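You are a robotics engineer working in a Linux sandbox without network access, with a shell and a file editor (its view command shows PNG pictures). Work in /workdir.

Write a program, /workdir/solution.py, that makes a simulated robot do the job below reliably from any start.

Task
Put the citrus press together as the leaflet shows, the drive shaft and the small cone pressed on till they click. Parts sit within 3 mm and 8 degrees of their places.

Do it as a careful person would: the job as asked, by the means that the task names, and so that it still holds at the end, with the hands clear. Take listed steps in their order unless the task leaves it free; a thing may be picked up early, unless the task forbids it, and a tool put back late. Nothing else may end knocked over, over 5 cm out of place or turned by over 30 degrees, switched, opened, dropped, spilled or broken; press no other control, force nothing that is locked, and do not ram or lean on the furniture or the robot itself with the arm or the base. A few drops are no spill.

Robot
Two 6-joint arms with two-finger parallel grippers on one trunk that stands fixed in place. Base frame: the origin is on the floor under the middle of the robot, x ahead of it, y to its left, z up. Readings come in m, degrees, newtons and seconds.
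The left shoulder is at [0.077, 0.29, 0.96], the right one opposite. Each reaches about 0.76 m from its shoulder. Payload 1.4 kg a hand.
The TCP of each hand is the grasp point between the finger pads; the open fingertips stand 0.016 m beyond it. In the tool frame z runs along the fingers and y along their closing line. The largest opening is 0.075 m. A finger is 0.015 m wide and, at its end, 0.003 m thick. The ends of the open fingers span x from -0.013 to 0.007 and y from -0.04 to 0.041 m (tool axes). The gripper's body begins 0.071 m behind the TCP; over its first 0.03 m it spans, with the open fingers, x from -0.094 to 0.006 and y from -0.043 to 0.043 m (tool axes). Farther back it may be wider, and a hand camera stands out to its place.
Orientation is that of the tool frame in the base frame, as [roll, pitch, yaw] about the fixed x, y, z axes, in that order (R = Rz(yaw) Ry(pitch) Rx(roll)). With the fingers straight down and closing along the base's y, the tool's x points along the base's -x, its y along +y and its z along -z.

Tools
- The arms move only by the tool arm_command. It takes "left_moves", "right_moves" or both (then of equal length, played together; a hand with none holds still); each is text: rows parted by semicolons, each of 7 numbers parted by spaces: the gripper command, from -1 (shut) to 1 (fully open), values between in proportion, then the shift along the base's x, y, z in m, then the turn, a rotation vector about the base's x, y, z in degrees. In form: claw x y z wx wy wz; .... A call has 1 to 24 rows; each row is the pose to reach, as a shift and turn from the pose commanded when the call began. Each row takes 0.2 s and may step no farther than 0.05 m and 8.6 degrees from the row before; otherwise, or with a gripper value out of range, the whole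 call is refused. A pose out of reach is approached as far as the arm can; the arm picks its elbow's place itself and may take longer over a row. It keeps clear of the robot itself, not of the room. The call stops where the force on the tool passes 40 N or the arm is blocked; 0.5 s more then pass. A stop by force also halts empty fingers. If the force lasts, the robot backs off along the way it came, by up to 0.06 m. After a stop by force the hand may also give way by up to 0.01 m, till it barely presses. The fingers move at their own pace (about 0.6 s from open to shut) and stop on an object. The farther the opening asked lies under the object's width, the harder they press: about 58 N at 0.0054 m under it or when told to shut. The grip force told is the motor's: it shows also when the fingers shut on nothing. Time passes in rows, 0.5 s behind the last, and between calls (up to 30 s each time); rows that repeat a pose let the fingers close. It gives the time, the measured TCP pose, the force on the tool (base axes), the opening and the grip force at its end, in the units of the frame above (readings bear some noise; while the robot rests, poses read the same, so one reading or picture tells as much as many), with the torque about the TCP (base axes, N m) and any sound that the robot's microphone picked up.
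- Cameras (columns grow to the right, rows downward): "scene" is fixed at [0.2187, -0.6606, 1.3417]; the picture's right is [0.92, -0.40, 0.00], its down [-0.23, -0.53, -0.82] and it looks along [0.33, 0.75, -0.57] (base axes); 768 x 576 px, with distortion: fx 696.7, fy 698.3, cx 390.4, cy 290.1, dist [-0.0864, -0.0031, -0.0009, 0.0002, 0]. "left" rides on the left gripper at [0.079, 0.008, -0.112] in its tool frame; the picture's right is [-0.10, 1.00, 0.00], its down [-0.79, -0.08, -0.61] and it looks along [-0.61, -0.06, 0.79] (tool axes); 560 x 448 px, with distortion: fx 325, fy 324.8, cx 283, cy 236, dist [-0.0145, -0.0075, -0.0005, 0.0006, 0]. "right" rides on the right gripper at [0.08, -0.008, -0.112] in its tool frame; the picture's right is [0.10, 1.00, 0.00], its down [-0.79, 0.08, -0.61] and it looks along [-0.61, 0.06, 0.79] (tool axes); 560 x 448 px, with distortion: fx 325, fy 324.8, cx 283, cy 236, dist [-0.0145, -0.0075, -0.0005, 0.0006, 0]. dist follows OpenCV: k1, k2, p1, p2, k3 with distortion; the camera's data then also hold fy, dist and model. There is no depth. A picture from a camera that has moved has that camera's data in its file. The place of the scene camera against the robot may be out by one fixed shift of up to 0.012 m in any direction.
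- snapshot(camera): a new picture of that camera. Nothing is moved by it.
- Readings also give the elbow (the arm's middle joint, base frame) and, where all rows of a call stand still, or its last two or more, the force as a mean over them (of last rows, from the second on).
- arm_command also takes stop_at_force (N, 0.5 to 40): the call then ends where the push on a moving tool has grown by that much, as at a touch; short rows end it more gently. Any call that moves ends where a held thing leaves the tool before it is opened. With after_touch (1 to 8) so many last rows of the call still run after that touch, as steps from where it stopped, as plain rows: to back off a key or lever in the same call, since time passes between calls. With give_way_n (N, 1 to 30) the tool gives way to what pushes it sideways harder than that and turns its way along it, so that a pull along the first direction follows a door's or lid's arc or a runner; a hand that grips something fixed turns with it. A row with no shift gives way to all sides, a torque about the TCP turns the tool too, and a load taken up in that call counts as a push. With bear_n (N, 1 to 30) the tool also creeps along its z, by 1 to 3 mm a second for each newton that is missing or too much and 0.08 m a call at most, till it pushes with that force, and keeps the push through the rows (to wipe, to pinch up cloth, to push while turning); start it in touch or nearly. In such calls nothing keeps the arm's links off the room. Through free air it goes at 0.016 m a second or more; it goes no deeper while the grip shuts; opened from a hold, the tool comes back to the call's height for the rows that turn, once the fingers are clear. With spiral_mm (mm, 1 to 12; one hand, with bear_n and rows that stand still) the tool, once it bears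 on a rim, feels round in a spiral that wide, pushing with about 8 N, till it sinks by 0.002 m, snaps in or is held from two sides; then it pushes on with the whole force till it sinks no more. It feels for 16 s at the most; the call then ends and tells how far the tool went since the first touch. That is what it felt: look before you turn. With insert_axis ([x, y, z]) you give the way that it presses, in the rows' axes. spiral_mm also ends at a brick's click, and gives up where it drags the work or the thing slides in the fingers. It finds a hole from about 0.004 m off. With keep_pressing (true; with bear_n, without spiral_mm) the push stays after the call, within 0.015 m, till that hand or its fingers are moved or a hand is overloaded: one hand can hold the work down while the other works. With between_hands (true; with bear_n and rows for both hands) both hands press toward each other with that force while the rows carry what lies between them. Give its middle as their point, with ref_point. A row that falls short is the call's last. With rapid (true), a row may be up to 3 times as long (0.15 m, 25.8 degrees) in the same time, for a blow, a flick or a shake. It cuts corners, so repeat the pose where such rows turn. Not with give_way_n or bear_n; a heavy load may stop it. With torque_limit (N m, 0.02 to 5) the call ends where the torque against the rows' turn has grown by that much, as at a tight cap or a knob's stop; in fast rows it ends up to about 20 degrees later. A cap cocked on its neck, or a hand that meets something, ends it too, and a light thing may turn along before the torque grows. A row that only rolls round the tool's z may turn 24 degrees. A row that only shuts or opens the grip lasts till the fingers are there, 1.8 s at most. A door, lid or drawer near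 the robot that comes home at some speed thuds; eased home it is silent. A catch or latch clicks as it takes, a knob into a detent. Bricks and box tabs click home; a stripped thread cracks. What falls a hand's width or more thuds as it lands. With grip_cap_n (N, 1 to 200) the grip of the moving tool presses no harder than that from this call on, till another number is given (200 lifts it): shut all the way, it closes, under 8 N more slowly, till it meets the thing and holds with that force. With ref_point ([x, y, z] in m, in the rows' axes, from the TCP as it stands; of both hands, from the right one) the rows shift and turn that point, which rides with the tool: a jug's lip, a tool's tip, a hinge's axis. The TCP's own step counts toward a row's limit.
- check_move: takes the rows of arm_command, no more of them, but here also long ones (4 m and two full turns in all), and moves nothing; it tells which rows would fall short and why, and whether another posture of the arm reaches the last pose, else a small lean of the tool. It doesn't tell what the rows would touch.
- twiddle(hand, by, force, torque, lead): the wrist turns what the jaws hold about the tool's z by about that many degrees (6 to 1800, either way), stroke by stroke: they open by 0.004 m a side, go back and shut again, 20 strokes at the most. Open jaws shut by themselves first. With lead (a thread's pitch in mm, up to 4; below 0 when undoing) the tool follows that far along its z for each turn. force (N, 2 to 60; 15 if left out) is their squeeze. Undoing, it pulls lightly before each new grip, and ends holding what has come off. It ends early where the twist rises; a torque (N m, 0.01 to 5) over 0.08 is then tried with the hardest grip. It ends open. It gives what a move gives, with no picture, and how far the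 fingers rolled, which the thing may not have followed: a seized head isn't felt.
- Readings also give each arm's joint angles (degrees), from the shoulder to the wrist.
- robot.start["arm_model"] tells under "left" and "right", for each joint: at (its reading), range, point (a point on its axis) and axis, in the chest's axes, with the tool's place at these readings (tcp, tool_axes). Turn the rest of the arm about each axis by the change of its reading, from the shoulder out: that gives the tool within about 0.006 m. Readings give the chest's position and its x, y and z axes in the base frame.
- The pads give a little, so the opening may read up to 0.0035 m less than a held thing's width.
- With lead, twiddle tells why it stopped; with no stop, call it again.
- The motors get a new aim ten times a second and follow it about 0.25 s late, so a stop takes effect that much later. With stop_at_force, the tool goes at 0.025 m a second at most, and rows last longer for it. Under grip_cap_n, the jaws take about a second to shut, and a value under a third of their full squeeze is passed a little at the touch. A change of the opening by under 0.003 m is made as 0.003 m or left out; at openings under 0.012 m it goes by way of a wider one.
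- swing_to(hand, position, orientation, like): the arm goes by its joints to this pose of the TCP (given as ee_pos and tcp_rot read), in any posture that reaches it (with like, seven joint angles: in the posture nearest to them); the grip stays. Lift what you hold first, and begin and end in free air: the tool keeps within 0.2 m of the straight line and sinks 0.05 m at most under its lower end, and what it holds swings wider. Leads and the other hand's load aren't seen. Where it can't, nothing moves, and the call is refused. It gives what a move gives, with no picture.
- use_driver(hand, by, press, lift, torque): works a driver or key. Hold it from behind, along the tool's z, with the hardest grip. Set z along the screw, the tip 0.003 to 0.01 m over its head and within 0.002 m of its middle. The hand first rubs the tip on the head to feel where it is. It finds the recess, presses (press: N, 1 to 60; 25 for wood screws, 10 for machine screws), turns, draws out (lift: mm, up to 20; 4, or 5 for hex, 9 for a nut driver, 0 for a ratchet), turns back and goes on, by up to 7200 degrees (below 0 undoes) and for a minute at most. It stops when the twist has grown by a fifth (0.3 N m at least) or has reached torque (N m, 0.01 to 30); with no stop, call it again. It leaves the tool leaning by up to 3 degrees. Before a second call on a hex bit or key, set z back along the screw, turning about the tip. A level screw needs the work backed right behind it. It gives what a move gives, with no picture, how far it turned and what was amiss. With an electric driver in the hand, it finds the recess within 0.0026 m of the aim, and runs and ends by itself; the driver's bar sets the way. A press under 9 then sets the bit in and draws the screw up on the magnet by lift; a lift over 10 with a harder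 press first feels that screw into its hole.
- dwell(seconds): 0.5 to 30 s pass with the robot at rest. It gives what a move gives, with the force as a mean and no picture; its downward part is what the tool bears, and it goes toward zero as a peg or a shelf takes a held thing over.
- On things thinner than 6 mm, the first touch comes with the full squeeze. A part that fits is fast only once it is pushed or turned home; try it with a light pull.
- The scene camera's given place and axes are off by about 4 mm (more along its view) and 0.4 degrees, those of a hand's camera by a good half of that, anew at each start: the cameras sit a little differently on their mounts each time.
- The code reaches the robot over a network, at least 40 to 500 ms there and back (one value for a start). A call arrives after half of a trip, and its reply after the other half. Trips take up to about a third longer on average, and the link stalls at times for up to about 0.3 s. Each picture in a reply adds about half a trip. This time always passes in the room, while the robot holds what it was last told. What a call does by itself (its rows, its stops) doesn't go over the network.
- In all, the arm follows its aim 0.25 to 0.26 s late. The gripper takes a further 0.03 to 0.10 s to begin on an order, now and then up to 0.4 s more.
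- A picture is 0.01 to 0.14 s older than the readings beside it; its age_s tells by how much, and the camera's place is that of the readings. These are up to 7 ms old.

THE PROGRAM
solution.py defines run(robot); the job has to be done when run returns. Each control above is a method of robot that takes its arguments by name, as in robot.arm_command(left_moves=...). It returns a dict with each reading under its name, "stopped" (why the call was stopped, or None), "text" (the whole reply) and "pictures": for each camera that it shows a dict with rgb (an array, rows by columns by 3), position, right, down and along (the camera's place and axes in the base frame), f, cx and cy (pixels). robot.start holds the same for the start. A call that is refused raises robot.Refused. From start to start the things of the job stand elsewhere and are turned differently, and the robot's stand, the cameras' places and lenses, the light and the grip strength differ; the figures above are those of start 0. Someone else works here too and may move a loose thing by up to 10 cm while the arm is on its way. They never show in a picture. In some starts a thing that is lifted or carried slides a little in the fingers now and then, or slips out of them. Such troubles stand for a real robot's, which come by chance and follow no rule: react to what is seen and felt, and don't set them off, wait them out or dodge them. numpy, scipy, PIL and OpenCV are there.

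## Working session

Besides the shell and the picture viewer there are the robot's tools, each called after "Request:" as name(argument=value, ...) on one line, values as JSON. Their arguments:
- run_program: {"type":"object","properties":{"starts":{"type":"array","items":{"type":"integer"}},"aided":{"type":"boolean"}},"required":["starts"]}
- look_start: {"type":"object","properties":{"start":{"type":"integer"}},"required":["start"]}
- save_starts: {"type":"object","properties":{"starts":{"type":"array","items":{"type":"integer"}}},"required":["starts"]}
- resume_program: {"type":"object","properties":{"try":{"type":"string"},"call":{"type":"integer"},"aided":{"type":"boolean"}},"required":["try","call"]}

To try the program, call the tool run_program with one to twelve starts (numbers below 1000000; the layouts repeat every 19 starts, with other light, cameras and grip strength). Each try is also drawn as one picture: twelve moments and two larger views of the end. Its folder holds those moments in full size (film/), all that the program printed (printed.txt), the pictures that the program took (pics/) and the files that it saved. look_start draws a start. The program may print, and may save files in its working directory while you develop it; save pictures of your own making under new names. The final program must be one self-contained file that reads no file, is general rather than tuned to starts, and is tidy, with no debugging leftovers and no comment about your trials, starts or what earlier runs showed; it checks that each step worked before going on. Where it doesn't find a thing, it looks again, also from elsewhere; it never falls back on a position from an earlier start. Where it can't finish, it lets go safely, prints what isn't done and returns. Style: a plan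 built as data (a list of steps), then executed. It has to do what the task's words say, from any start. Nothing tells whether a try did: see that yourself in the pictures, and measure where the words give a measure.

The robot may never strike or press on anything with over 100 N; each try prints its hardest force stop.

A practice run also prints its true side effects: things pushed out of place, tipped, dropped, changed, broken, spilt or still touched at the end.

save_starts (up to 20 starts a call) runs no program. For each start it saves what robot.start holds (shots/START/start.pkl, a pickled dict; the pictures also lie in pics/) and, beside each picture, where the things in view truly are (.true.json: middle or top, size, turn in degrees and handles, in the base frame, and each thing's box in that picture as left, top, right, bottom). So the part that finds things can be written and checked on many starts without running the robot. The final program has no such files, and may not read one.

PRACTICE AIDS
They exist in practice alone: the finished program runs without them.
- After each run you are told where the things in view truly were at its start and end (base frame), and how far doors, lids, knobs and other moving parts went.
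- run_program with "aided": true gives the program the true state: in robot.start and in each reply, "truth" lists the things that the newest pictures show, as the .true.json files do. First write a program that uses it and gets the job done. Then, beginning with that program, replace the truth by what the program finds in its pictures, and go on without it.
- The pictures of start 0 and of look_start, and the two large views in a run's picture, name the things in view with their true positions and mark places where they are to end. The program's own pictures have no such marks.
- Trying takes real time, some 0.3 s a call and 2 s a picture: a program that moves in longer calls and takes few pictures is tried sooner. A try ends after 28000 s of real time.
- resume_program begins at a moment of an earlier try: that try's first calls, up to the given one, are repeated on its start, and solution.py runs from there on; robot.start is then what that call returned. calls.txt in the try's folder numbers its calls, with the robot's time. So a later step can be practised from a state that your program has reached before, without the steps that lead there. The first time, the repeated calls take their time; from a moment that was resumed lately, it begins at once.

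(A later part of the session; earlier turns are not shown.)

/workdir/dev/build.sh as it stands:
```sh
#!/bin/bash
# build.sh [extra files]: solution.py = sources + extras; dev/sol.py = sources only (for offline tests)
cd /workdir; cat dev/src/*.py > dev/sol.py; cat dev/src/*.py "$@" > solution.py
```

```bash
cd /workdir; cat dev/src/50_plan.py dev/src/60_rig.py
```

```text
# ---------------------------------------------------------------- the plan

TURN = 15
YAWS = np.arange(0, 360, TURN)
LEANS = (-35, -28, -14, 0, 8, 15, 22, 29, 36, 43, 50, 57)


@dataclass(frozen=True)
class Step:
    """One part of the leaflet. Lengths are in mm."""
    part: str
    seat: float                 # height of its foot over the base's foot
    width: float                # where the fingers take it
    tip: float                  # how high over its foot the fingertips are then
    gates: tuple                # heights over the seat at which it has to find its way into a close fit
    period: int = TURN          # turn after which it fits again
    sides: tuple = tuple(YAWS)  # headings from which the fingers can take it
    shut: float = 0             # the opening that holds it, where a full squeeze would squash it
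    clicks: bool = False
    socket: bool = False        # its heading shows only from below


PLAN = [
    Step('drive shaft', seat=50, width=18, tip=30, gates=(14,), period=90, clicks=True),
    Step('seal ring', seat=50, width=30, tip=3.5, gates=(91, 66.3), shut=28),
    Step('jug', seat=50, width=37.2, tip=28, gates=(10.5,), period=360),
    Step('strainer', seat=94.6, width=26.4, tip=8, gates=(46, 21.7)),
    Step('wiper', seat=101.3, width=24, tip=19, gates=(25,), period=90, sides=(45, 135, 225, 315)),
    Step('small cone', seat=128.3, width=42, tip=6, gates=(13,), period=90, clicks=True, socket=True),
    Step('large cone', seat=131.1, width=58, tip=4.5, gates=(20,)),
    Step('dust cover', seat=111.7, width=22, tip=82.5, gates=(9,)),
]


# ---------------------------------------------------------------- free space

FAR = 40 * MM
SKINS = {shape: shape.skin(spacing * MM) for shapes, spacing in (
    (FINGERS.values(), 5), ([PALM], 12), (ARM_LINKS.values(), 30), ([CAMERA, *SHAPES.values()], 8)) for shape in shapes}
MARGINS = {PALM: 4 * MM, CAMERA: 4 * MM, **dict.fromkeys(ARM_LINKS.values(), 10 * MM)}


class Space:
    """The free space for one arm, and ways through it.

    The bounds (near, far, right, left) enclose the parts on the table. The leaflet stands behind
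    them, and whatever lies beside them is taken to be in the way.
    """

    def __init__(self, belief, bounds, hand):
        self.belief, self.bounds, self.hand = belief, bounds, hand
        held = [name for name in belief.things() if belief.parent[name] == hand]
        self.load = [(SHAPES[name], belief.local[name]) for name in held]
        self.obstacles = [(shape, inverse(T), 25 * MM * (owner in SIDE))
                          for owner, shape, T in belief.bodies() if owner != hand and owner not in held]

    def gaps(self, points):
        """Distance of each point from the nearest obstacle, up to FAR."""
        x, y, z = points.T
        _, far, right, left = self.bounds
        floor = TABLE + np.clip(1.2 * (np.maximum(right - y, y - left) - 20 * MM), 0, 0.12)
        leaflet = np.maximum(far + 12 * MM + 0.25 * (z - TABLE) - x, z - 1.06)
        best = np.minimum.reduce([z - floor, leaflet, np.full(len(z), FAR)])
        for shape, into, margin in self.obstacles:
            local = carry(into, points)
            near = ((local - shape.middle) ** 2).sum(1) < (shape.size + FAR + margin) ** 2
            if near.any():
                best[near] = np.minimum(best[near], shape.distance(local[near]) - margin)
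        return best

    def slack(self, joints, opening):
        """How far the arm and its load stay from everything at these readings, beyond their margins."""
        tcp = self.belief.tcp_at(self.hand, joints)
        bodies = [body for body in arm_bodies(self.hand, joints, tcp, opening) if body[0] is not ARM_LINKS[1]]
        bodies += [(shape, tcp @ local) for shape, local in self.load]
        points = np.vstack([carry(T, SKINS[shape]) for shape, T in bodies])
        margins = np.concatenate([np.full(len(SKINS[shape]), MARGINS.get(shape, 0)) for shape, _ in bodies])
        gripper = points[:sum(len(SKINS[shape]) for shape, _ in bodies[:3])]
        from_shoulder = np.linalg.norm(gripper[:, :2] - shoulder(self.hand)[:2], axis=1).min() - 0.11
        as_read = carry(link_poses(self.hand, joints)[-1] @ inverse(tcp), gripper)   # the robot guards its stand by this
        return min((self.gaps(points) - margins).min(), from_shoulder, STAND.distance(as_read).min() + 3 * MM)

    def nearest_joints(self, tcp):
        return self.belief.reading_for(self.hand, tcp).clip(JOINT_LOW + 6, JOINT_HIGH - 6)

    def route(self, goal, opening):
        """Joint readings that lead to the goal's readings over everything in the way, and the way's least slack."""
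        start = self.belief.joints[self.hand]
        ends = [self.belief.tcp_at(self.hand, joints) for joints in (start, goal)]
        wanted = min(20 * MM, self.slack(start, opening) - MM, self.slack(goal, opening) - MM)
        top = max(T[2, 3] for T in ends)
        middle = (start + goal) / 2
        ready = np.array([middle[0], 5, 90, 70, 90, middle[5]])
        ways = [[start, goal]]
        for vias in ([], [ready]):
            for rise in (0, 0.025, 0.05, 0.09, 0.14, 0.2):
                up, over = (self.nearest_joints(raised(T, top + rise - T[2, 3])) for T in ends)
                ways.append([start, up, *vias, over, goal])
        best = None
        for way in ways:
            least = np.inf
            for joints in (q for a, b in zip(way, way[1:]) for q in between(self.hand, a, b, 15 * MM)):
                least = min(least, self.slack(joints, opening))
                if best and least <= best[1]:
                    break
            else:
                best = way, least
                if least >= wanted:
                    break
        return best


# ---------------------------------------------------------------- ways to take a part

LIFT = 45 * MM
REGRIP = 1.5        # what it costs to set a part down and take it anew
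AWKWARD = 4.5       # over this cost, ways round are looked for


def grasp_pose(step, yaw, lean):
    """The TCP in the part's frame, with the fingertips on its axis."""
    return hand_pose(step.tip * MM * Z, yaw, lean) @ pose(-np.array([1 + np.clip(lean / 7, -4, 4), 0, 15.5]) * MM)


def top_of(belief, name):
    """The height of a thing with all that sits on it."""
    return max(belief.where(thing)[2, 3] + SHAPES[thing].height
               for thing in [name] + [thing for thing in belief.things() if belief.parent[thing] == name])


def open_width(step):
    return min((step.width + 15) * MM, FULL_OPENING)


def approach_height(belief, step):
    """How far over its grip the fingertips are clear of a part, and of the press if it is on that."""
    crest = top_of(belief, belief.parent[step.part] or step.part)
    return crest - belief.where(step.part)[2, 3] - step.tip * MM


class Site:
    """A place for a part, and how awkward it is for a hand to stand at it there and to rise from it."""

    def __init__(self, belief, bounds, step, place, rise):
        self.step, self.place, self.rise, self.spaces = step, place, rise, {}
        for hand in SIDE:
            alone = belief.copy()
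            alone.put(step.part, None, place, LYING_LOOSE)
            alone.joints.pop(OTHER[hand])
            self.spaces[hand] = Space(alone, bounds, hand)

    def cost(self, hand, grasp, least_slack=0.5 * MM):
        space, tcp = self.spaces[hand], self.place @ grasp
        postures = [space.belief.reading_for(hand, raised(tcp, height)) for height in (0, self.rise / 2, self.rise)]
        room = min(map(joint_room, postures))
        if room < 2:
            return np.inf
        tightness = 0
        for joints in postures:
            slack = space.slack(joints, open_width(self.step))
            if slack < least_slack:
                return np.inf
            tightness += 2 * MM / (slack - least_slack + 1.5 * MM)
        roll, spin = abs(postures[0][4] - 90), abs(postures[0][5])
        return max(0, 14 - room) ** 2 / 50 + roll / 60 + spin / 150 + tightness + self.hidden(hand, tcp)

    def hidden(self, hand, tcp):
        """The share of the part that other things hide from the hand's camera."""
        shape, space = SHAPES[self.step.part], self.spaces[hand]
        points = carry(self.place, arc(0.7 * shape.radius, 0.7 * shape.height, 0, 315, 8))
        eye = (tcp @ space.belief.local[hand + ' lens'])[:3, 3]
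        return np.any([other.hides(carry(into, points), carry(into, eye))
                       for other, into, _ in space.obstacles if other is not shape], axis=0).mean()

    @cached_property
    def costs(self):
        """The cost for each hand, lean and yaw."""
        return np.array([[[self.cost(hand, grasp_pose(self.step, yaw, lean)) + abs(lean - 22) / 50
                           for yaw in YAWS] for lean in LEANS] for hand in SIDE])

    def roomy(self):
        """For each turn of the part on the table here, whether it stays clear of the other things."""
        shape, space = SHAPES[self.step.part], self.spaces['left']
        others = copy.copy(space)
        others.obstacles = [obstacle for obstacle in space.obstacles if obstacle[0] is not shape]
        points = SKINS[shape][SKINS[shape][:, 2] > 8 * MM]
        return np.array([others.gaps(carry(self.place @ turn(Z, spin), points)).min() > 6 * MM for spin in YAWS])


def free_spots(belief, bounds, part, shunned=None):
    """Up to two places among the things on the table with room for the part, well away from a shunned thing."""
    near, far, right, left = bounds
    x, y = GRID[..., 0], GRID[..., 1]
    room = np.minimum.reduce([x - near + 15 * MM, x - 0.2, far - x + 10 * MM, y - right + 15 * MM, left - y + 15 * MM])
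    for name in belief.things():
        if name != part and belief.parent[name] is None:
            reach = 0.13 if name == shunned else SHAPES[name].radius if name == 'jug' else SHAPES[name].reach
            room = np.minimum(room, np.linalg.norm(GRID - belief.where(name)[:3, 3], axis=2) - reach)
    room -= min(SHAPES[part].reach, 52 * MM)
    score = (room > 10 * MM) * (room.clip(0, 50 * MM) + 0.25 * (1 - np.hypot(x - 0.4, y / 2)))
    return [pose(GRID[spot]) for spot in peaks(score, 2, 15, 0.5)]


@dataclass
class Move:
    """How to take a part, and where to set it down if it isn't to go straight to its seat."""
    cost: float
    step: Step = None
    hand: str = None
    grasp: np.ndarray = None
    stop: np.ndarray = None


def cheapest(moves):
    return min(moves, key=lambda move: move.cost, default=Move(np.inf))


def legs(step, here, there):
    """The cost of a carry between two sites, by the part's turn here, its turn there, hand, lean and side."""
    yaws = (YAWS[:, None] + step.sides) % 360 // TURN
    return np.moveaxis(here[:, :, yaws], 2, 0)[:, None] + np.moveaxis(there[:, :, yaws], 2, 0)


def first_leg(step, here, there, rest, place=None):
    """The best carry between two sites, where rest is the cost still to come for each turn of the part there."""
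    total = legs(step, here, there)[0] + rest[:, None, None, None]
    spin, hand, lean, side = np.unravel_index(total.argmin(), total.shape)
    return Move(total.min(), step, list(SIDE)[hand], grasp_pose(step, step.sides[side], LEANS[lean]),
                None if place is None else place @ turn(Z, YAWS[spin]))


def start_costs(belief, bounds, step, failed):
    """The costs of taking a part from where it stands, raised for grips like those that failed."""
    start = upright(belief.where(step.part))
    costs = Site(belief, bounds, step, start, approach_height(belief, step) + 28 * MM).costs
    for part, hand, yaw in failed:
        costs[list(SIDE).index(hand), :, np.abs(wrap(YAWS + heading(start) - yaw)) < 20] += 1.5 * (part == step.part)
    return costs


def next_move(belief, bounds, step, seat, heading_known, failed):
    """The first leg of the easiest way to get a part to its seat (a Site)."""
    here, there = start_costs(belief, bounds, step, failed), seat.costs
    if not heading_known:
        best_quarter = there.reshape(len(SIDE), len(LEANS), -1, step.period // TURN).min(2)
        there = np.minimum(best_quarter, 9).mean(2, keepdims=True).repeat(len(YAWS), 2)
    at_seat = np.where(YAWS % step.period, np.inf, 0)

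    def onward(costs, ahead, rest):
        return (legs(step, costs, ahead).min((2, 3, 4)) + rest).min(1) + REGRIP

    moves = [first_leg(step, here, there, at_seat)]
    if moves[0].cost > AWKWARD and here.min() < np.inf and step.part != 'drive shaft':
        on_the_spot = [upright(belief.where(step.part))] * (belief.parent[step.part] is None)
        for place in on_the_spot + free_spots(belief, bounds, step.part):
            site = Site(belief, bounds, step, place, LIFT)
            blocked = np.where(site.roomy(), 0, np.inf)
            rest = onward(site.costs, there, at_seat) + blocked
            rest = np.minimum(rest, onward(site.costs, site.costs, rest) + blocked)
            moves.append(first_leg(step, here, site.costs, rest, place))
    return cheapest(moves)


def clearing_moves(belief, bounds, step, seat, heading_known, failed):
    """The moves that take a neighbour out of a part's way, each with the cost of the whole way."""
    for other in PLAN[PLAN.index(step) + 1:]:
        if belief.knows(other.part) and np.linalg.norm(belief.where(other.part, step.part)[:2, 3]) < 0.17:
            without = belief.copy()
            without.forget(other.part)
            rest = next_move(without, bounds, step, seat, heading_known, failed).cost + REGRIP
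            for place in free_spots(belief, bounds, other.part, step.part) if rest < np.inf else ():
                site = Site(belief, bounds, other, place, LIFT)
                yield first_leg(other, start_costs(belief, bounds, other, failed), site.costs,
                                np.where(site.roomy(), rest, np.inf), place)
# ---------------------------------------------------------------- the robot

class Rig:
    """Moves the arms and takes pictures, and keeps the belief up to date with both."""

    def __init__(self, robot):
        self.robot, self.reading = robot, robot.start
        self.belief = first_belief(robot.start)
        self.command = {hand: read_pose(robot.start, hand) for hand in SIDE}
        self.opening = dict.fromkeys(SIDE, FULL_OPENING)
        self.bounds = 0.3, 0.5, -0.1, 0.1
        self.votes = {}
        self.clicked = False

    def space(self, hand):
        return Space(self.belief, self.bounds, hand)

    def holder(self, name):
        parent = self.belief.parent.get(name)
        return parent if parent in SIDE else None

    def play(self, hand, poses):
        """Commands the TCP through poses, given as they would be read."""
        claw = 2 * self.opening[hand] / FULL_OPENING - 1
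        for first in range(0, len(poses), 24):
            rows = [np.r_[claw, gap(self.command[hand], T) / (1, 1, 1, DEG, DEG, DEG)] for T in poses[first:first + 24]]
            moves = '; '.join(' '.join(f'{value:.5f}' for value in row) for row in rows)
            try:
                self.reading = self.robot.arm_command(**{hand + '_moves': moves})
            except self.robot.Refused as refusal:
                raise Trouble(f'a move was refused: {refusal}') from refusal
            for side in SIDE:
                self.belief.follow(side, read_pose(self.reading, side), self.reading[side + '_grip_width'])
            self.clicked |= any(sound in str(self.reading.get('heard')) for sound in ('snap', 'click'))
            if self.reading['stopped']:
                self.command[hand] = read_pose(self.reading, hand)
                raise Trouble(self.reading['stopped'])
            self.command[hand] = poses[first + len(rows) - 1]

    def set_fingers(self, hand, opening):
        self.opening[hand] = opening
        self.play(hand, [self.command[hand]] * 6)

    def drive(self, hand, goal, stride, rest=1):
        """Takes the command straight to the given joint readings, and rests there for so many rows."""
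        path = between(hand, joints_for(hand, self.command[hand]), goal, stride)
        poses = [link_poses(hand, joints)[-1] for joints in path]
        self.play(hand, poses + poses[-1:] * rest)

    def travel(self, hand, goal):
        """Takes the arm to the given joint readings over everything in the way."""
        space = self.space(hand)
        way, slack = space.route(goal, max(self.belief.opening[hand], self.opening[hand]))
        if slack < -3 * MM:
            raise Trouble(f'there is no free way for the {hand} arm')
        for corner in way[1:]:
            if np.abs(corner - self.belief.joints[hand]).max() > 1:
                self.drive(hand, corner, (22 if space.load else 35) * MM)

    def slide(self, hand, step, stride=10 * MM):
        """Moves the TCP straight by a true shift and turn. Gives how much of that the arm still owes."""
        before = self.belief.where(hand)
        whole = gap(read_pose(self.reading, hand), link_poses(hand, self.belief.reading_for(hand, moved(before, step)))[-1])
        count = int(max(np.linalg.norm(whole[:3]) / stride, np.linalg.norm(whole[3:]) / (3 * DEG))) + 1
        self.play(hand, [moved(self.command[hand], share * whole) for share in np.r_[np.arange(1, count + 1) / count, 1]])
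        return step - gap(before, self.belief.where(hand))

    def rise(self, hand, height):
        """Takes the hand straight up, as far as its joints let it."""
        tcp = self.belief.where(hand)
        heights = [h for h in np.linspace(height, 0, 9) if joint_room(self.belief.reading_for(hand, raised(tcp, h))) > 0]
        if heights and heights[0] > MM:
            self.slide(hand, np.r_[heights[0] * Z, 0, 0, 0])

    def miss(self, name, goal):
        """How far a frame is from a pose: sideways and upward in mm, and turned in degrees."""
        step = gap(goal, self.belief.where(name))
        return np.array([np.linalg.norm(step[:2]) / MM, step[2] / MM, np.linalg.norm(step[3:]) / DEG])

    def way_to(self, hand, name, goal):
        """The hand's shift and turn that takes the named frame, its own or its load's, to the goal."""
        return gap(self.belief.where(hand), goal @ self.belief.where(hand, name))

    def bring(self, hand, name, goal, within, tries=4):
        """Corrects the soft arm till the frame is at the goal. A height that is good enough is left as it is."""
        for _ in range(tries):
            miss = self.miss(name, goal)
            if all(np.abs(miss) <= within):
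                break
            self.slide(hand, self.way_to(hand, name, raised(goal, miss[1] * MM * (abs(miss[1]) <= within[1]))))

    def thread(self, hand, name, goal, height):
        """Moves a frame along the upright through the goal, to a height in mm over it. False if it is held up."""
        owed = np.zeros(6)
        sense = np.sign(height - self.miss(name, goal)[1])
        while (left := sense * (height - (now := self.miss(name, goal)[1]))) > 1:
            owed[2] = sense * max(sense * owed[2], 0)
            if abs(owed[2]) > 13 * MM:
                return False
            steering = 0.6 * self.way_to(hand, name, raised(goal, now * MM))
            if np.linalg.norm(owed[:2]) > 4 * MM or np.linalg.norm(owed[3:]) > 2.5 * DEG:
                steering = -0.3 * owed * (1, 1, 0, 1, 1, 1)
            stride = np.clip(left - 5, min(left + 0.5, 5), 10)
            owed += self.slide(hand, steering + np.r_[sense * stride * MM * Z, 0, 0, 0], 5 * MM)
        return True

    def wiggle(self, hand, name, twist):
        """Circles a held thing on the rim that it rests on, and twists it to and fro, to let it drop in."""
        grasp = self.belief.where(hand, name)
        middle = self.command[hand] @ inverse(grasp)
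        swell = np.r_[np.linspace(0.2, 1, 20), 0.6, 0.3, 0, 0]
        self.play(hand, [pose(7 * MM * size * np.array([np.cos(k), np.sin(k), 0])) @ middle
                         @ turn(Z, twist * size * np.sin(0.7 * k)) @ grasp for k, size in enumerate(swell)])

    def press(self, hand, stance, point, force):
        """Pushes straight down at a point, with the arm at the joint readings stance.

        The wrist is far softer than the shoulder, so a command that merely lies deeper would shove
        the work sideways. Each joint is sent as far beyond its place as the force bends it.
        """
        twists = joint_twists(hand, link_poses(hand, stance + self.belief.joint_errors(hand)))
        bend = twists @ np.r_[-Z, np.cross(point, -Z)] * force / STIFFNESS
        self.drive(hand, (stance + bend).clip(JOINT_LOW, JOINT_HIGH), 8 * MM, rest=3)

    def ease(self, hand):
        """Takes the strain off the arm, which would plunge on letting go."""
        self.drive(hand, joints_for(hand, raised(read_pose(self.reading, hand), 2 * MM)), 20 * MM)

    def look(self, camera):
        return View(camera, self.robot.snapshot(camera=camera)['pictures'][camera])

    def track(self, view, leave_out=()):
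        """Fits all known things to a picture. Gives the quality for each one that should be in it."""
        belief = self.belief
        if view.camera in SIDE and view.camera not in map(self.holder, belief.things()):
            fitted, quality = view.fit(belief, view.camera)
            belief = fitted if quality and quality > TRACKED else belief
        outlines = {name: view.outline(belief, name) for name in belief.things() if name not in leave_out}
        names = sorted((name for name in outlines if outlines[name]),
                       key=lambda name: -outlines[name].weights.sum() * SHARPNESS[name] ** 3)
        best = None
        for first in range(min(3, len(names))):
            result, seen = belief, {}
            for name in 2 * (names[first:] + names[:first]):
                if seen.get(name, 0) < TRACKED:
                    fitted, quality = view.fit(result, name)
                    seen[name] = quality or 0.0
                    result = fitted if seen[name] >= TRACKED else result
            good = [quality for quality in seen.values() if quality >= TRACKED]
            if best is None or sum(good) > best[0]:
                best = sum(good), result, seen
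            if len(good) >= min(3, 0.6 * len(names)) and np.mean(good) > 0.8:
                break
        _, self.belief, seen = best or (0, belief, {})
        return seen

    def refit(self, view, name, doubt):
        """Fits a thing again on the guess that it has shifted. Gives the quality."""
        trial = self.belief.copy()
        trial.loosen(name, doubt)
        fitted, quality = view.fit(trial, name)
        quality = (quality or 0.0) * view.colour_fit(fitted, name)
        if quality >= TRACKED:
            self.belief = fitted
        return quality

    def vote(self, view, name):
        """Counts what a picture tells of a thing's heading, and turns the belief if it is outvoted."""
        self.votes[name] = self.votes.get(name, 0) + view.heading_votes(self.belief, name)
        error = wrap(self.votes[name].argmax() * HEADING_STEP - heading(self.belief.where(name)), HEADINGS[name][0])
        if abs(error) > 1.5 * HEADING_STEP:
            self.belief.respin(name, error)
            self.belief.loosen(name, variance(0.5, 0, 0, 6))
            self.refit(view, name, variance(0, 0, 0, 0))

    def search(self, view, name, perches=()):
        """Seeks a thing in one picture: all over the table, and on the perches (parent, pose, doubt)."""
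        belief = self.belief.copy()
        belief.forget(name)
        results = [view.try_at(belief, name, *perch) for perch in perches] + [view.find(belief, name)]
        fitted, quality = max(results, key=lambda result: result[1] or 0)
        if not quality or quality < FOUND:
            return False
        self.belief = fitted
        self.votes.pop(name, None)
        return True
```

```bash
cd /workdir; cat dev/src/70_job.py dev/hook.py
```

```text
# ---------------------------------------------------------------- the job

NEEDED = ['base', 'shaft holder'] + [step.part for step in PLAN]
SWEEP = [(0.42, 0), (0.3, -0.13), (0.3, 0.08), (0.55, -0.15), (0.55, 0.08)]
HOVER = 14 * MM
ATTEMPTS = 7


@dataclass
class Target:
    """Where a held part is to go: a pose in a frame (None for the room), and the close fits on the way down."""
    frame: str
    local: np.ndarray
    gates: tuple = ()
    clicks: bool = False


def viewing_pose(target, distance, yaw, slant):
    """The TCP pose from which the hand's camera sees the target at that distance and slant from the vertical."""
    sight = carry(turn(Z, yaw) @ turn(Y, -slant), -Z)
    return hand_pose(target - distance * sight, yaw, slant - 20) @ pose((-0.079, 0, 0.112))


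class Job:
    def __init__(self, robot):
        self.rig = Rig(robot)
        self.done = []
        self.step = None
        self.failed = []            # (part, hand, yaw) of the grips that came to nothing
        self.sweeps = Counter()     # how often each thing was sought everywhere in vain
        self.heading_known = True
        self.origin = None          # where the part in hand was taken from

    def where(self, name, frame=None):
        return self.rig.belief.where(name, frame)

    def park(self, hand):
        goal = joints_for(hand, hand_pose((0.25, 0.45 * SIDE[hand], 0.97), 30 * SIDE[hand], 10))
        if np.abs(goal - self.rig.belief.joints[hand]).max() > 5:
            self.rig.travel(hand, goal)

    # ------------------------------------------------------------ finding things

    def missing(self):
        return [name for name in NEEDED if not self.rig.belief.knows(name) and name not in self.done]

    def perches(self, name):
        """Where a thing may be other than on the table."""
        knows, found = self.rig.belief.knows, []
        if name == 'drive shaft' and knows('shaft holder'):
            found.append(('shaft holder', pose(5 * MM * Z), variance(0.7, 0.3, 0.7, 8)))
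        if self.step and name == self.step.part and self.origin and knows('base'):
            heights = np.arange(self.step.seat * MM, top_of(self.rig.belief, 'base') - TABLE + 6 * MM, 9 * MM)
            found += [('base', pose(height * Z), variance(2, 4, 6, 8)) for height in heights]
        return found

    def observe(self, view, leave_out=()):
        """Takes in a picture: tracks the known things, notes those that are gone, and seeks the missing ones."""
        rig = self.rig
        seen = rig.track(view, leave_out)
        for name, quality in seen.items():
            if quality < TRACKED and rig.belief.parent.get(name, '') is None and view.bare(rig.belief, name) > 0.15:
                seen[name] = rig.refit(view, name, LYING_LOOSE)
                if seen[name] < TRACKED and not rig.search(view, name) and view.bare(rig.belief, name) > 0.5:
                    rig.belief.forget(name)
                if name == 'shaft holder' and rig.belief.parent.get('drive shaft') == name:
                    rig.belief.forget('drive shaft')
        for name in SHARPNESS:
            wanted = name in self.missing() or name == 'yoghurt dome' and not self.step and not rig.belief.knows(name)
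            if wanted and rig.search(view, name, self.perches(name)):
                seen[name] = 1.0
        for name in HEADINGS:
            loose = rig.belief.knows(name) and rig.belief.parent[name] in (None, 'shaft holder')
            if loose and seen.get(name, 0) >= TRACKED and rig.belief.parent.get('jug') != name:
                rig.vote(view, name)
        self.enclose()
        return seen

    def enclose(self):
        """Sets the bounds round the things on the table. Once the work has begun they only grow."""
        rig = self.rig
        corners = [np.reshape(rig.bounds, (2, 2)).T] * bool(self.step)
        corners += [self.where(name)[:2, 3] + SHAPES[name].radius * np.array([[-1], [1]])
                    for name in NEEDED if rig.belief.parent.get(name, '') is None]
        if corners:
            (near, right), (far, left) = np.vstack(corners).min(0), np.vstack(corners).max(0)
            rig.bounds = near, far, right, left

    def view_from(self, hand, target):
        """Takes a hand's camera to a free place from which it sees the target, and looks."""
        rig, space = self.rig, self.rig.space(hand)
        for distance, yaw, slant in product((0.31, 0.38), (65, 50, 35, 80), (42, 35, 50, 28, 58, 66)):
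            joints = rig.belief.reading_for(hand, viewing_pose(target, distance, -SIDE[hand] * yaw, slant))
            if joint_room(joints) > 6 and space.slack(joints, FULL_OPENING) > 25 * MM:
                rig.travel(hand, joints)
                return self.observe(rig.look(hand))
        return {}

    def seek(self, *needed):
        """Looks from one place after another for what is missing; again and again only for what is needed."""
        def wanting():
            return [name for name in self.missing() if self.sweeps[name] < (3 if name in needed else 1)]

        busy = self.step and self.rig.holder(self.step.part)
        level = TABLE + (0.14 if self.done and 'base' in wanting() else 0.04)
        for spot in SWEEP:
            for hand in SIDE:
                if wanting() and hand != busy:
                    self.park(OTHER[hand])
                    self.view_from(hand, np.r_[spot, level])
            if wanting():
                self.observe(self.rig.look('scene'))
        self.sweeps = Counter({name: self.sweeps[name] + 1 for name in self.missing()})
        for name in set(needed) & set(self.missing()):
            raise Trouble(f'the {name} is nowhere to be seen')

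    def survey(self):
        for camera in ('scene', 'left', 'right'):
            self.observe(View(camera, self.rig.robot.start['pictures'][camera]))
        if not self.rig.belief.knows('base'):
            self.seek()
        for hand in SIDE:
            if self.rig.belief.knows('base'):
                self.park(OTHER[hand])
                self.view_from(hand, self.where('base')[:3, 3] + 0.04 * Z)

    # ------------------------------------------------------------ taking a part

    def seat(self, spin=0):
        return Target('base', pose(self.step.seat * MM * Z, spin * DEG * Z), self.step.gates, self.step.clicks)

    def goal(self, target):
        return upright(self.where(target.frame) @ target.local)

    def headroom(self, target):
        """How far over the target a part hangs free."""
        if target.frame == 'base':
            return top_of(self.rig.belief, 'base') - self.goal(target)[2, 3] + HOVER
        return LIFT if target.frame else 2 * HOVER

    def site(self, target):
        return Site(self.rig.belief, self.rig.bounds, self.step, self.goal(target), self.headroom(target))

    def present_place(self):
        frame = self.rig.belief.parent[self.step.part]
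        return Target(frame, self.where(self.step.part, frame), (17,) if frame == 'shaft holder' else ())

    def sight(self, hand, expected):
        """Looks at the part that the hand is about to take."""
        part = self.step.part
        seen = self.observe(self.rig.look(hand))
        if not self.rig.belief.knows(part) or any(self.rig.miss(part, expected)[[0, 2]] > (25, 25)):
            raise Trouble('it is not where it was')
        if seen.get(part, TRACKED) < 0.7 * TRACKED:
            self.rig.belief.forget(part)
            raise Trouble('it does not look as it should')

    def pick(self, move):
        rig, step, hand = self.rig, self.step, move.hand
        start = self.where(step.part)

        def stance(height):
            return raised(upright(self.where(step.part)) @ move.grasp, height)

        over = approach_height(rig.belief, step)
        self.park(OTHER[hand])
        rig.opening[hand] = open_width(step)
        rig.travel(hand, rig.belief.reading_for(hand, stance(over + 28 * MM)))
        self.sight(hand, start)
        self.failed.append((step.part, hand, heading(stance(0) @ turn(Y, 180))))
        rig.bring(hand, hand, stance(over + 14 * MM), (1.5, 5, 1.5))
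        rig.bring(hand, hand, stance(8 * MM), (3, 3, 2), 2)
        self.sight(hand, start)
        rig.bring(hand, hand, stance(0), (0.8, 0.9, 1.5))
        rig.set_fingers(hand, step.shut * MM)
        if abs(rig.belief.opening[hand] / MM + 1.5 - step.width) > 3.5:
            raise Trouble('the fingers missed it')
        place = self.present_place()
        self.origin = place if place.frame != 'base' else self.origin
        rig.votes.pop(step.part, None)
        rig.belief.grip(step.part, hand)
        if place.frame:
            rig.belief.loosen(place.frame, variance(1.5, 0, 0, 0))
            if not rig.thread(hand, step.part, self.goal(place), (self.headroom(place) - 10 * MM) / MM):
                raise Trouble('it is stuck')
        rig.rise(hand, 15 * MM if place.frame else LIFT)
        self.watch()

    def fetch(self, step):
        """Gets the part into a hand, in a grip from which it can go to its seat."""
        rig = self.rig
        for _ in range(5):
            self.step = step
            self.seek(step.part, 'base')
            problem = rig.belief, rig.bounds, step, self.site(self.seat()), self.heading_known, self.failed
            move = next_move(*problem)
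            if move.cost > 2 * AWKWARD:
                move = cheapest([move, *clearing_moves(*problem)])
            if move.cost == np.inf:
                raise Trouble('no grip takes it to its seat')
            self.step = move.step
            self.pick(move)
            if move.stop is None:
                return
            self.put(Target(None, move.stop))
            self.failed = []
        raise Trouble('it is still not in a good grip')

    def watch(self):
        """Looks at the held part and what lies round it. Gives the quality with which each thing was seen."""
        rig, step = self.rig, self.step
        hand, belief = rig.holder(step.part), rig.belief
        squashed = step.shut and rig.reading[hand + '_gripper_force'] < 4
        if not squashed:
            belief.loosen(step.part, belief.sliding(step.part, 0.4, 0.8))
        view = rig.look(hand)
        seen = self.observe(view, [step.part] * bool(squashed))
        quality = view.fit(rig.belief, step.part)[1] if squashed else seen.get(step.part)
        if (quality or 0) < 0.85 * TRACKED:
            quality = rig.refit(view, step.part, rig.belief.sliding(step.part, 4, 10))
        empty = rig.belief.opening[hand] < (step.width - 6) * MM
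        if empty or quality < TRACKED and step.shut and view.colour_fit(rig.belief, step.part) < 0.3:
            rig.belief.forget(step.part)
            raise Trouble('it slipped out of the fingers')
        return seen

    def inspect(self):
        """Shows the part's underside to the other hand's camera, to learn the socket's heading."""
        rig, part = self.rig, self.step.part
        hand = rig.holder(part)
        other, side = OTHER[hand], SIDE[hand]
        rig.travel(hand, rig.belief.reading_for(hand, hand_pose((0.37, 0.05 * side, 1.04), -65 * side, 76)))
        self.watch()
        for distance in (0.24, 0.28):
            tcp = hand_pose((0, 0, 0), 75 * side, 70)
            tcp[:3, 3] = self.where(part)[:3, 3] - carry(tcp @ rig.belief.local[other + ' lens'], distance * Z)
            rig.travel(other, rig.belief.reading_for(other, tcp))
            view = rig.look(other)
            spin = view.socket_heading(rig.belief, part) if rig.track(view).get(part, 0) >= TRACKED else None
            if spin is not None:
                rig.belief.respin(part, spin)
                self.heading_known = True
                return self.park(other)
        self.park(other)
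        raise Trouble('its socket cannot be made out')

    # ------------------------------------------------------------ placing a part

    def easiest(self, target, spins):
        """The target, turned by that one of the spins at which the present grip does best; None if none will do."""
        hand = self.rig.holder(self.step.part)
        site, grasp = self.site(target), self.where(hand, self.step.part)
        cost, spin = min((site.cost(hand, turn(Z, spin) @ grasp, -1.5 * MM), spin) for spin in spins)
        return replace(target, local=target.local @ turn(Z, spin)) if cost < np.inf else None

    def aim(self, target, both=False):
        """Looks at the held part and at what it is to go on; with the other hand's camera too, if need be."""
        marks = ['base'] + self.done if target.frame == 'base' else [target.frame] * bool(target.frame)
        qualities = [quality for name, quality in self.watch().items() if name in marks]
        if both or marks and max(qualities, default=0) < TRACKED:
            seen = self.view_from(OTHER[self.rig.holder(self.step.part)], self.goal(target)[:3, 3])
            qualities += [quality for name, quality in seen.items() if name in marks]
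        if max(qualities, default=TRACKED) < TRACKED:
            self.rig.belief.forget(target.frame)
            raise Trouble(f'the {target.frame} is not where it was')

    def pass_gate(self, target, gate):
        """Lines the part up over a close fit and leads it in."""
        rig, part = self.rig, self.step.part
        hand = rig.holder(part)
        for again in (False, True):
            rig.thread(hand, part, self.goal(target), gate + 7)
            self.aim(target, both=again)
            rig.bring(hand, part, raised(self.goal(target), (gate + 4) * MM), (0.6, 1.5, 1.2), 5)
            if rig.thread(hand, part, self.goal(target), gate - 4):
                return
            rig.wiggle(hand, part, 10 * (self.step.period > TURN))
            if rig.miss(part, self.goal(target))[1] < gate - 3:
                return
            rig.ease(hand)
        raise Trouble('it does not find its way in')

    def push_home(self, target):
        """Presses harder and harder till the part clicks, or sits if it has no catch."""
        rig, part = self.rig, self.step.part
        hand = rig.holder(part)
        rig.thread(hand, part, self.goal(target), 3)
        stance, point = rig.belief.joints[hand], carry(self.where(part), self.step.tip * MM * Z)
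        for force in (4, 10, 16, 21, 26, 31) if target.clicks else (4, 8, 12):
            rig.press(hand, stance, point, force)
            aside, over, _ = rig.miss(part, self.goal(target))
            home = rig.clicked if target.clicks else over < 1.5
            if home or aside > 10:
                break
        rig.ease(hand)
        if target.frame:
            rig.belief.loosen(target.frame, variance(1, 0, 0, 0.5))
        if not home and not target.clicks:
            self.watch()
            home = rig.miss(part, self.goal(target))[1] < 2.5
        if not home:
            raise Trouble('it does not go home')

    def put(self, target):
        """Carries the held part to the target, seats it and lets go."""
        rig, step = self.rig, self.step
        hand = rig.holder(step.part)
        self.park(OTHER[hand])
        hover = raised(self.goal(target), self.headroom(target))
        rig.travel(hand, rig.belief.reading_for(hand, hover @ self.where(hand, step.part)))
        self.aim(target)
        if np.linalg.norm(self.goal(target)[:2, 3] - hover[:2, 3]) > 25 * MM:
            raise Trouble(f'the {target.frame} is not where it was')
        rig.bring(hand, step.part, raised(self.goal(target), self.headroom(target)), (2, 5, 2), 3)
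        rig.clicked = False
        for gate in target.gates:
            self.pass_gate(target, gate)
        self.push_home(target)
        spin = heading(inverse(self.goal(target)) @ self.where(step.part))
        rig.set_fingers(hand, open_width(step))
        doubt = variance(0.5, 2, 2, 3) if target.frame else variance(2.5, 0.2, 0.1, 3)
        rig.belief.put(step.part, target.frame, target.local @ turn(Z, spin), doubt)
        self.withdraw(hand)

    def withdraw(self, hand):
        """Lifts a hand, with its load, clear of what it stands at."""
        rig, tcp = self.rig, self.where(hand)
        lowest = min([tcp[2, 3] - 18 * MM] + [self.where(name)[2, 3] for name in NEEDED if rig.holder(name) == hand])
        tops = [self.where(name)[2, 3] + SHAPES[name].height for name in rig.belief.things() if not rig.holder(name)
                and np.linalg.norm(self.where(name)[:2, 3] - tcp[:2, 3]) < SHAPES[name].radius + 50 * MM]
        rig.rise(hand, max(tops + [TABLE + 50 * MM]) + 25 * MM - lowest)

    def seated(self):
        """Whether the part is believed to sit in its place."""
        step = self.step
        if self.rig.belief.parent.get(step.part) != 'base':
            return False
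        T = self.where(step.part, 'base')
        askew = abs(wrap(heading(T), step.period)) if step.period > TURN else 0
        return np.hypot(*T[:2, 3]) < 2.5 * MM and abs(T[2, 3] / MM - step.seat) < 2.5 and tilt(T) < 5 and askew < 6

    def check(self, hand):
        """Looks whether the part sits, if need be from elsewhere too."""
        rig, part = self.rig, self.step.part
        seen = self.observe(rig.look(hand))
        for viewer in (OTHER[hand], hand):
            if self.step.clicks or seen.get(part, 0) >= TRACKED and self.seated():
                return
            if rig.belief.knows(part):
                self.park(OTHER[viewer])
                seen = self.view_from(viewer, self.where(part)[:3, 3])
        if seen.get(part, 0) < TRACKED:
            rig.belief.forget(part)
        if not self.seated():
            raise Trouble('it does not sit in its place')

    def set_aside(self):
        """Sets the held part down where it was taken from, or on a free spot."""
        rig = self.rig
        spots = [Target(None, spot) for spot in free_spots(rig.belief, rig.bounds, self.step.part)]
        for target in [self.origin] + spots:
            if target.frame is None or rig.belief.knows(target.frame):
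                target = self.easiest(target, YAWS[self.site(target).roomy()] if target.frame is None else YAWS)
                if target:
                    return self.put(target)
        raise Trouble('there is no place to set it down')

    def mount(self):
        """Puts the held part in its seat and checks it."""
        step = self.step
        hand = self.rig.holder(step.part)
        self.seek('base')
        if step.socket:
            self.inspect()
        target = self.easiest(self.seat(), range(0, 360, step.period))
        if target is None:
            self.set_aside()
            raise Trouble('it needs another grip')
        self.put(target)
        self.check(hand)

    # ------------------------------------------------------------ working through the plan

    def recover(self):
        """After trouble, gets both hands free of whatever they touch."""
        rig = self.rig
        for hand in SIDE:
            if self.where(hand)[2, 3] < TABLE + 0.2:
                rig.ease(hand)
                if rig.holder(self.step.part) != hand:
                    rig.set_fingers(hand, open_width(self.step))
                self.withdraw(hand)
        if rig.holder(self.step.part):
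            self.watch()

    def carry_out(self, step):
        """Works at one step till it is seen to be done. Gives whether it is."""
        self.step, self.failed, self.origin, self.heading_known = step, [], None, not step.socket
        self.rig.clicked = False
        for attempt in range(ATTEMPTS):
            try:
                if attempt:
                    self.recover()
                    if self.step is not step and self.rig.holder(self.step.part):
                        self.set_aside()
                    self.step = step
                    self.seek(step.part, 'base')
                if not (self.rig.clicked if step.clicks else self.seated()):
                    if not self.rig.holder(step.part):
                        self.fetch(step)
                    self.mount()
                self.done.append(step.part)
                return True
            except Trouble as trouble:
                print(f'{step.part}: {trouble}')
        return False

    def finish(self):
        """Sets down what is still held, and clears both hands."""
        if self.step and self.rig.holder(self.step.part):
            with suppress(Trouble):
                self.recover()
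            with suppress(Trouble):
                if self.rig.holder(self.step.part):
                    self.set_aside()
        for hand in SIDE:
            with suppress(Trouble):
                self.park(hand)


def run(robot):
    job = Job(robot)
    with suppress(Trouble):
        job.survey()
    for step in PLAN:
        if not job.carry_out(step):
            break
    job.finish()
    left = [step.part for step in PLAN if step.part not in job.done]
    print('Not done: ' + ', '.join(left) if left else 'The citrus press is together.')


# ---- development hook
import pickle as _pk, time as _time, traceback as _tb
np.set_printoptions(precision=1, suppress=True, linewidth=200)
LOG = []; VIEWS = []; _T0 = _time.time()
_STD = ('t:', 'left_', 'right_', 'chest', 'left joints allow', 'right joints allow')
class Proxy:
    def __init__(s, r): s.r = r; s.start = r.start; s.Refused = r.Refused; LOG.append(('start', {}, r.start))
    def __getattr__(s, name):
        def call(**kw):
            out = getattr(s.r, name)(**kw); LOG.append((name, kw, {k: v for k, v in out.items() if k != 'pictures'}))
            if name != 'snapshot':
                extra = [l for l in out['text'].split('\n') if not l.startswith(_STD)]
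                opt = {k: v for k, v in kw.items() if not k.endswith('_moves') and k != 'insert_axis'}
                h = 'left' if 'left_moves' in kw else 'right'
                if extra or opt: say(h[0], opt, 'F', out[h + '_wrist_force'], 'w', out[h + '_grip_width'], out[h + '_gripper_force'], extra or '')
            return out
        return call
def say(*a): print('#%d' % (len(LOG) - 1), *a, flush=True)
def short(n): return n.split()[-1][:3] + n[0]
def _wrap(cls, name, after=None, before=None):
    f = getattr(cls, name)
    def g(s, *a, **k):
        if before: before(s, *a, **k)
        r = f(s, *a, **k)
        if after: after(s, r, *a, **k)
        return r
    setattr(cls, name, g)
_track = Rig.track
def _t(s, view, *a, **k):
    before = s.belief.copy(); seen = _track(s, view, *a, **k)
    VIEWS.append((len(LOG) - 1, view.camera, dict(view.data, rgb=cv2.imencode('.png', view.data['rgb'])[1]), before, s.belief.copy()))
    say(' v%d' % (len(VIEWS) - 1), view.camera[0], ' '.join('%s %.2f(%.1f)' % (short(n), q, 1000 * np.linalg.norm(s.belief.where(n, view.lens)[:3, 3] - before.where(n, view.lens)[:3, 3])) for n, q in seen.items()))
    return seen
Rig.track = _t
def rel(job, a, b):
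    if not job.rig.belief.knows(a) or (b and not job.rig.belief.knows(b)): return '?'
    T = job.where(a, b); return '%s in %s: %s tilt %.1f head %.1f' % (short(a), b, T[:3, 3] * 1000, tilt(T), heading(T))
def inhand(job):
    p = job.step.part; h = job.rig.holder(p); T = job.where(p, h)
    return 'in hand %s lean %.1f w %.1f f %.1f' % (T[:3, 3] * 1000, np.arctan2(-T[0, 2], -T[2, 2]) / DEG, job.rig.belief.opening[h] * 1000, job.rig.reading[h + '_gripper_force'])
_wrap(Rig, 'search', lambda s, r, view, name, *a: (r or len(VIEWS) > 3) and say('  search', view.camera[0], name, r and (s.belief.parent[name], s.belief.where(name)[:3, 3] * 1000)))
_wrap(Rig, 'refit', lambda s, r, view, name, *a: say('  refit', name, '%.2f' % r))
_wrap(Rig, 'thread', lambda s, r, hand, name, goal, h: say('  thread', h, r, s.miss(name, goal)))
def strain(r, h): return gap(read_pose(r.reading, h), r.command[h]) / (MM, MM, MM, DEG, DEG, DEG)
_wrap(Rig, 'travel', lambda s, r, h, g: np.abs(strain(s, h)[:3]).max() > 11 and say('  STRAIN', strain(s, h)))
_wrap(Rig, 'wiggle', lambda s, r, h, *a: say('  WIGGLE', strain(s, h)))
_wrap(Rig, 'press', lambda s, r, h, st, p, f: say('  press', f, 'F', s.reading.get(h + '_mean force'), 'moved', gap(link_poses(h, st)[-1], read_pose(s.reading, h)) / (MM, MM, MM, DEG, DEG, DEG)))
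_wrap(Job, 'watch', lambda s, r: say('  ', inhand(s)))
_wrap(Job, 'pick', before=lambda s, m: say('PICK', m.step.part, m.hand, 'cost %.1f' % m.cost, 'yaw %d lean %d' % (heading(s.where(s.step.part) @ m.grasp @ turn(Y, 180)), 180 - tilt(m.grasp)), 'stop', None if m.stop is None else (m.stop[:2, 3] * 1000, round(heading(m.stop)))))
_wrap(Job, 'push_home', lambda s, r, t: say('  home', s.rig.miss(s.step.part, s.goal(t))))
_wrap(Job, 'inspect', lambda s, r: say('  socket', rel(s, s.step.part, s.rig.holder(s.step.part))))
_wrap(Job, 'survey', lambda s, r: (say('SURVEY', np.array(s.rig.bounds) * 1000, rel(s, 'base', None), s.missing()), checkpoint(s, 'survey')))
_wrap(Job, 'carry_out', lambda s, r, step: (say('DONE' if r else 'FAILED', rel(s, step.part, 'base'), 't %.0f real %.0f' % (s.rig.reading['t'], _time.time() - _T0)), checkpoint(s, short(step.part))))
def dump():
    _pk.dump((LOG, [(i, c, d, x.__dict__, y.__dict__) for i, c, d, x, y in VIEWS]), open('log.pkl', 'wb'))
def checkpoint(job, tag):
    r = job.rig; n = max(i for i, l in enumerate(LOG) if l[0] != 'snapshot')
    _pk.dump((r.belief.__dict__, {k: v for k, v in r.__dict__.items() if k not in ('robot', 'belief')}, job.done), open('cp_%s_%d.pkl' % (tag, n), 'wb'))
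def restore(robot, path):
    b, rd, done = _pk.load(open(path, 'rb')); job = Job.__new__(Job); job.done = done; job.step = None; job.sweeps = Counter()
    r = job.rig = Rig.__new__(Rig); r.belief = Belief(); r.belief.__dict__ = b; r.__dict__.update(rd); r.robot = robot; r.__dict__.setdefault('command', {h: read_pose(robot.start, h) for h in SIDE}); return job
_run = run
def run(robot):
    try: _run(Proxy(robot))
    except Exception: _tb.print_exc(file=__import__('sys').stdout)
    finally: dump()
```

```bash
cd /workdir; dev/build.sh dev/hook.py; tail -5 solution.py; ls runs; free -m
```

```text
_run = run
def run(robot):
    try: _run(Proxy(robot))
    except Exception: _tb.print_exc(file=__import__('sys').stdout)
    finally: dump()
002_start17
003_start2
004_start12
005_start10
006_start2
007_start7
008_start2
009_start2
010_start0
010_start2
011_start0
012_start8
013_start8
014_start8
               total        used        free      shared  buff/cache   available
Mem:            3984         267        3802          13          76        3717
Swap:              0           0           0
```

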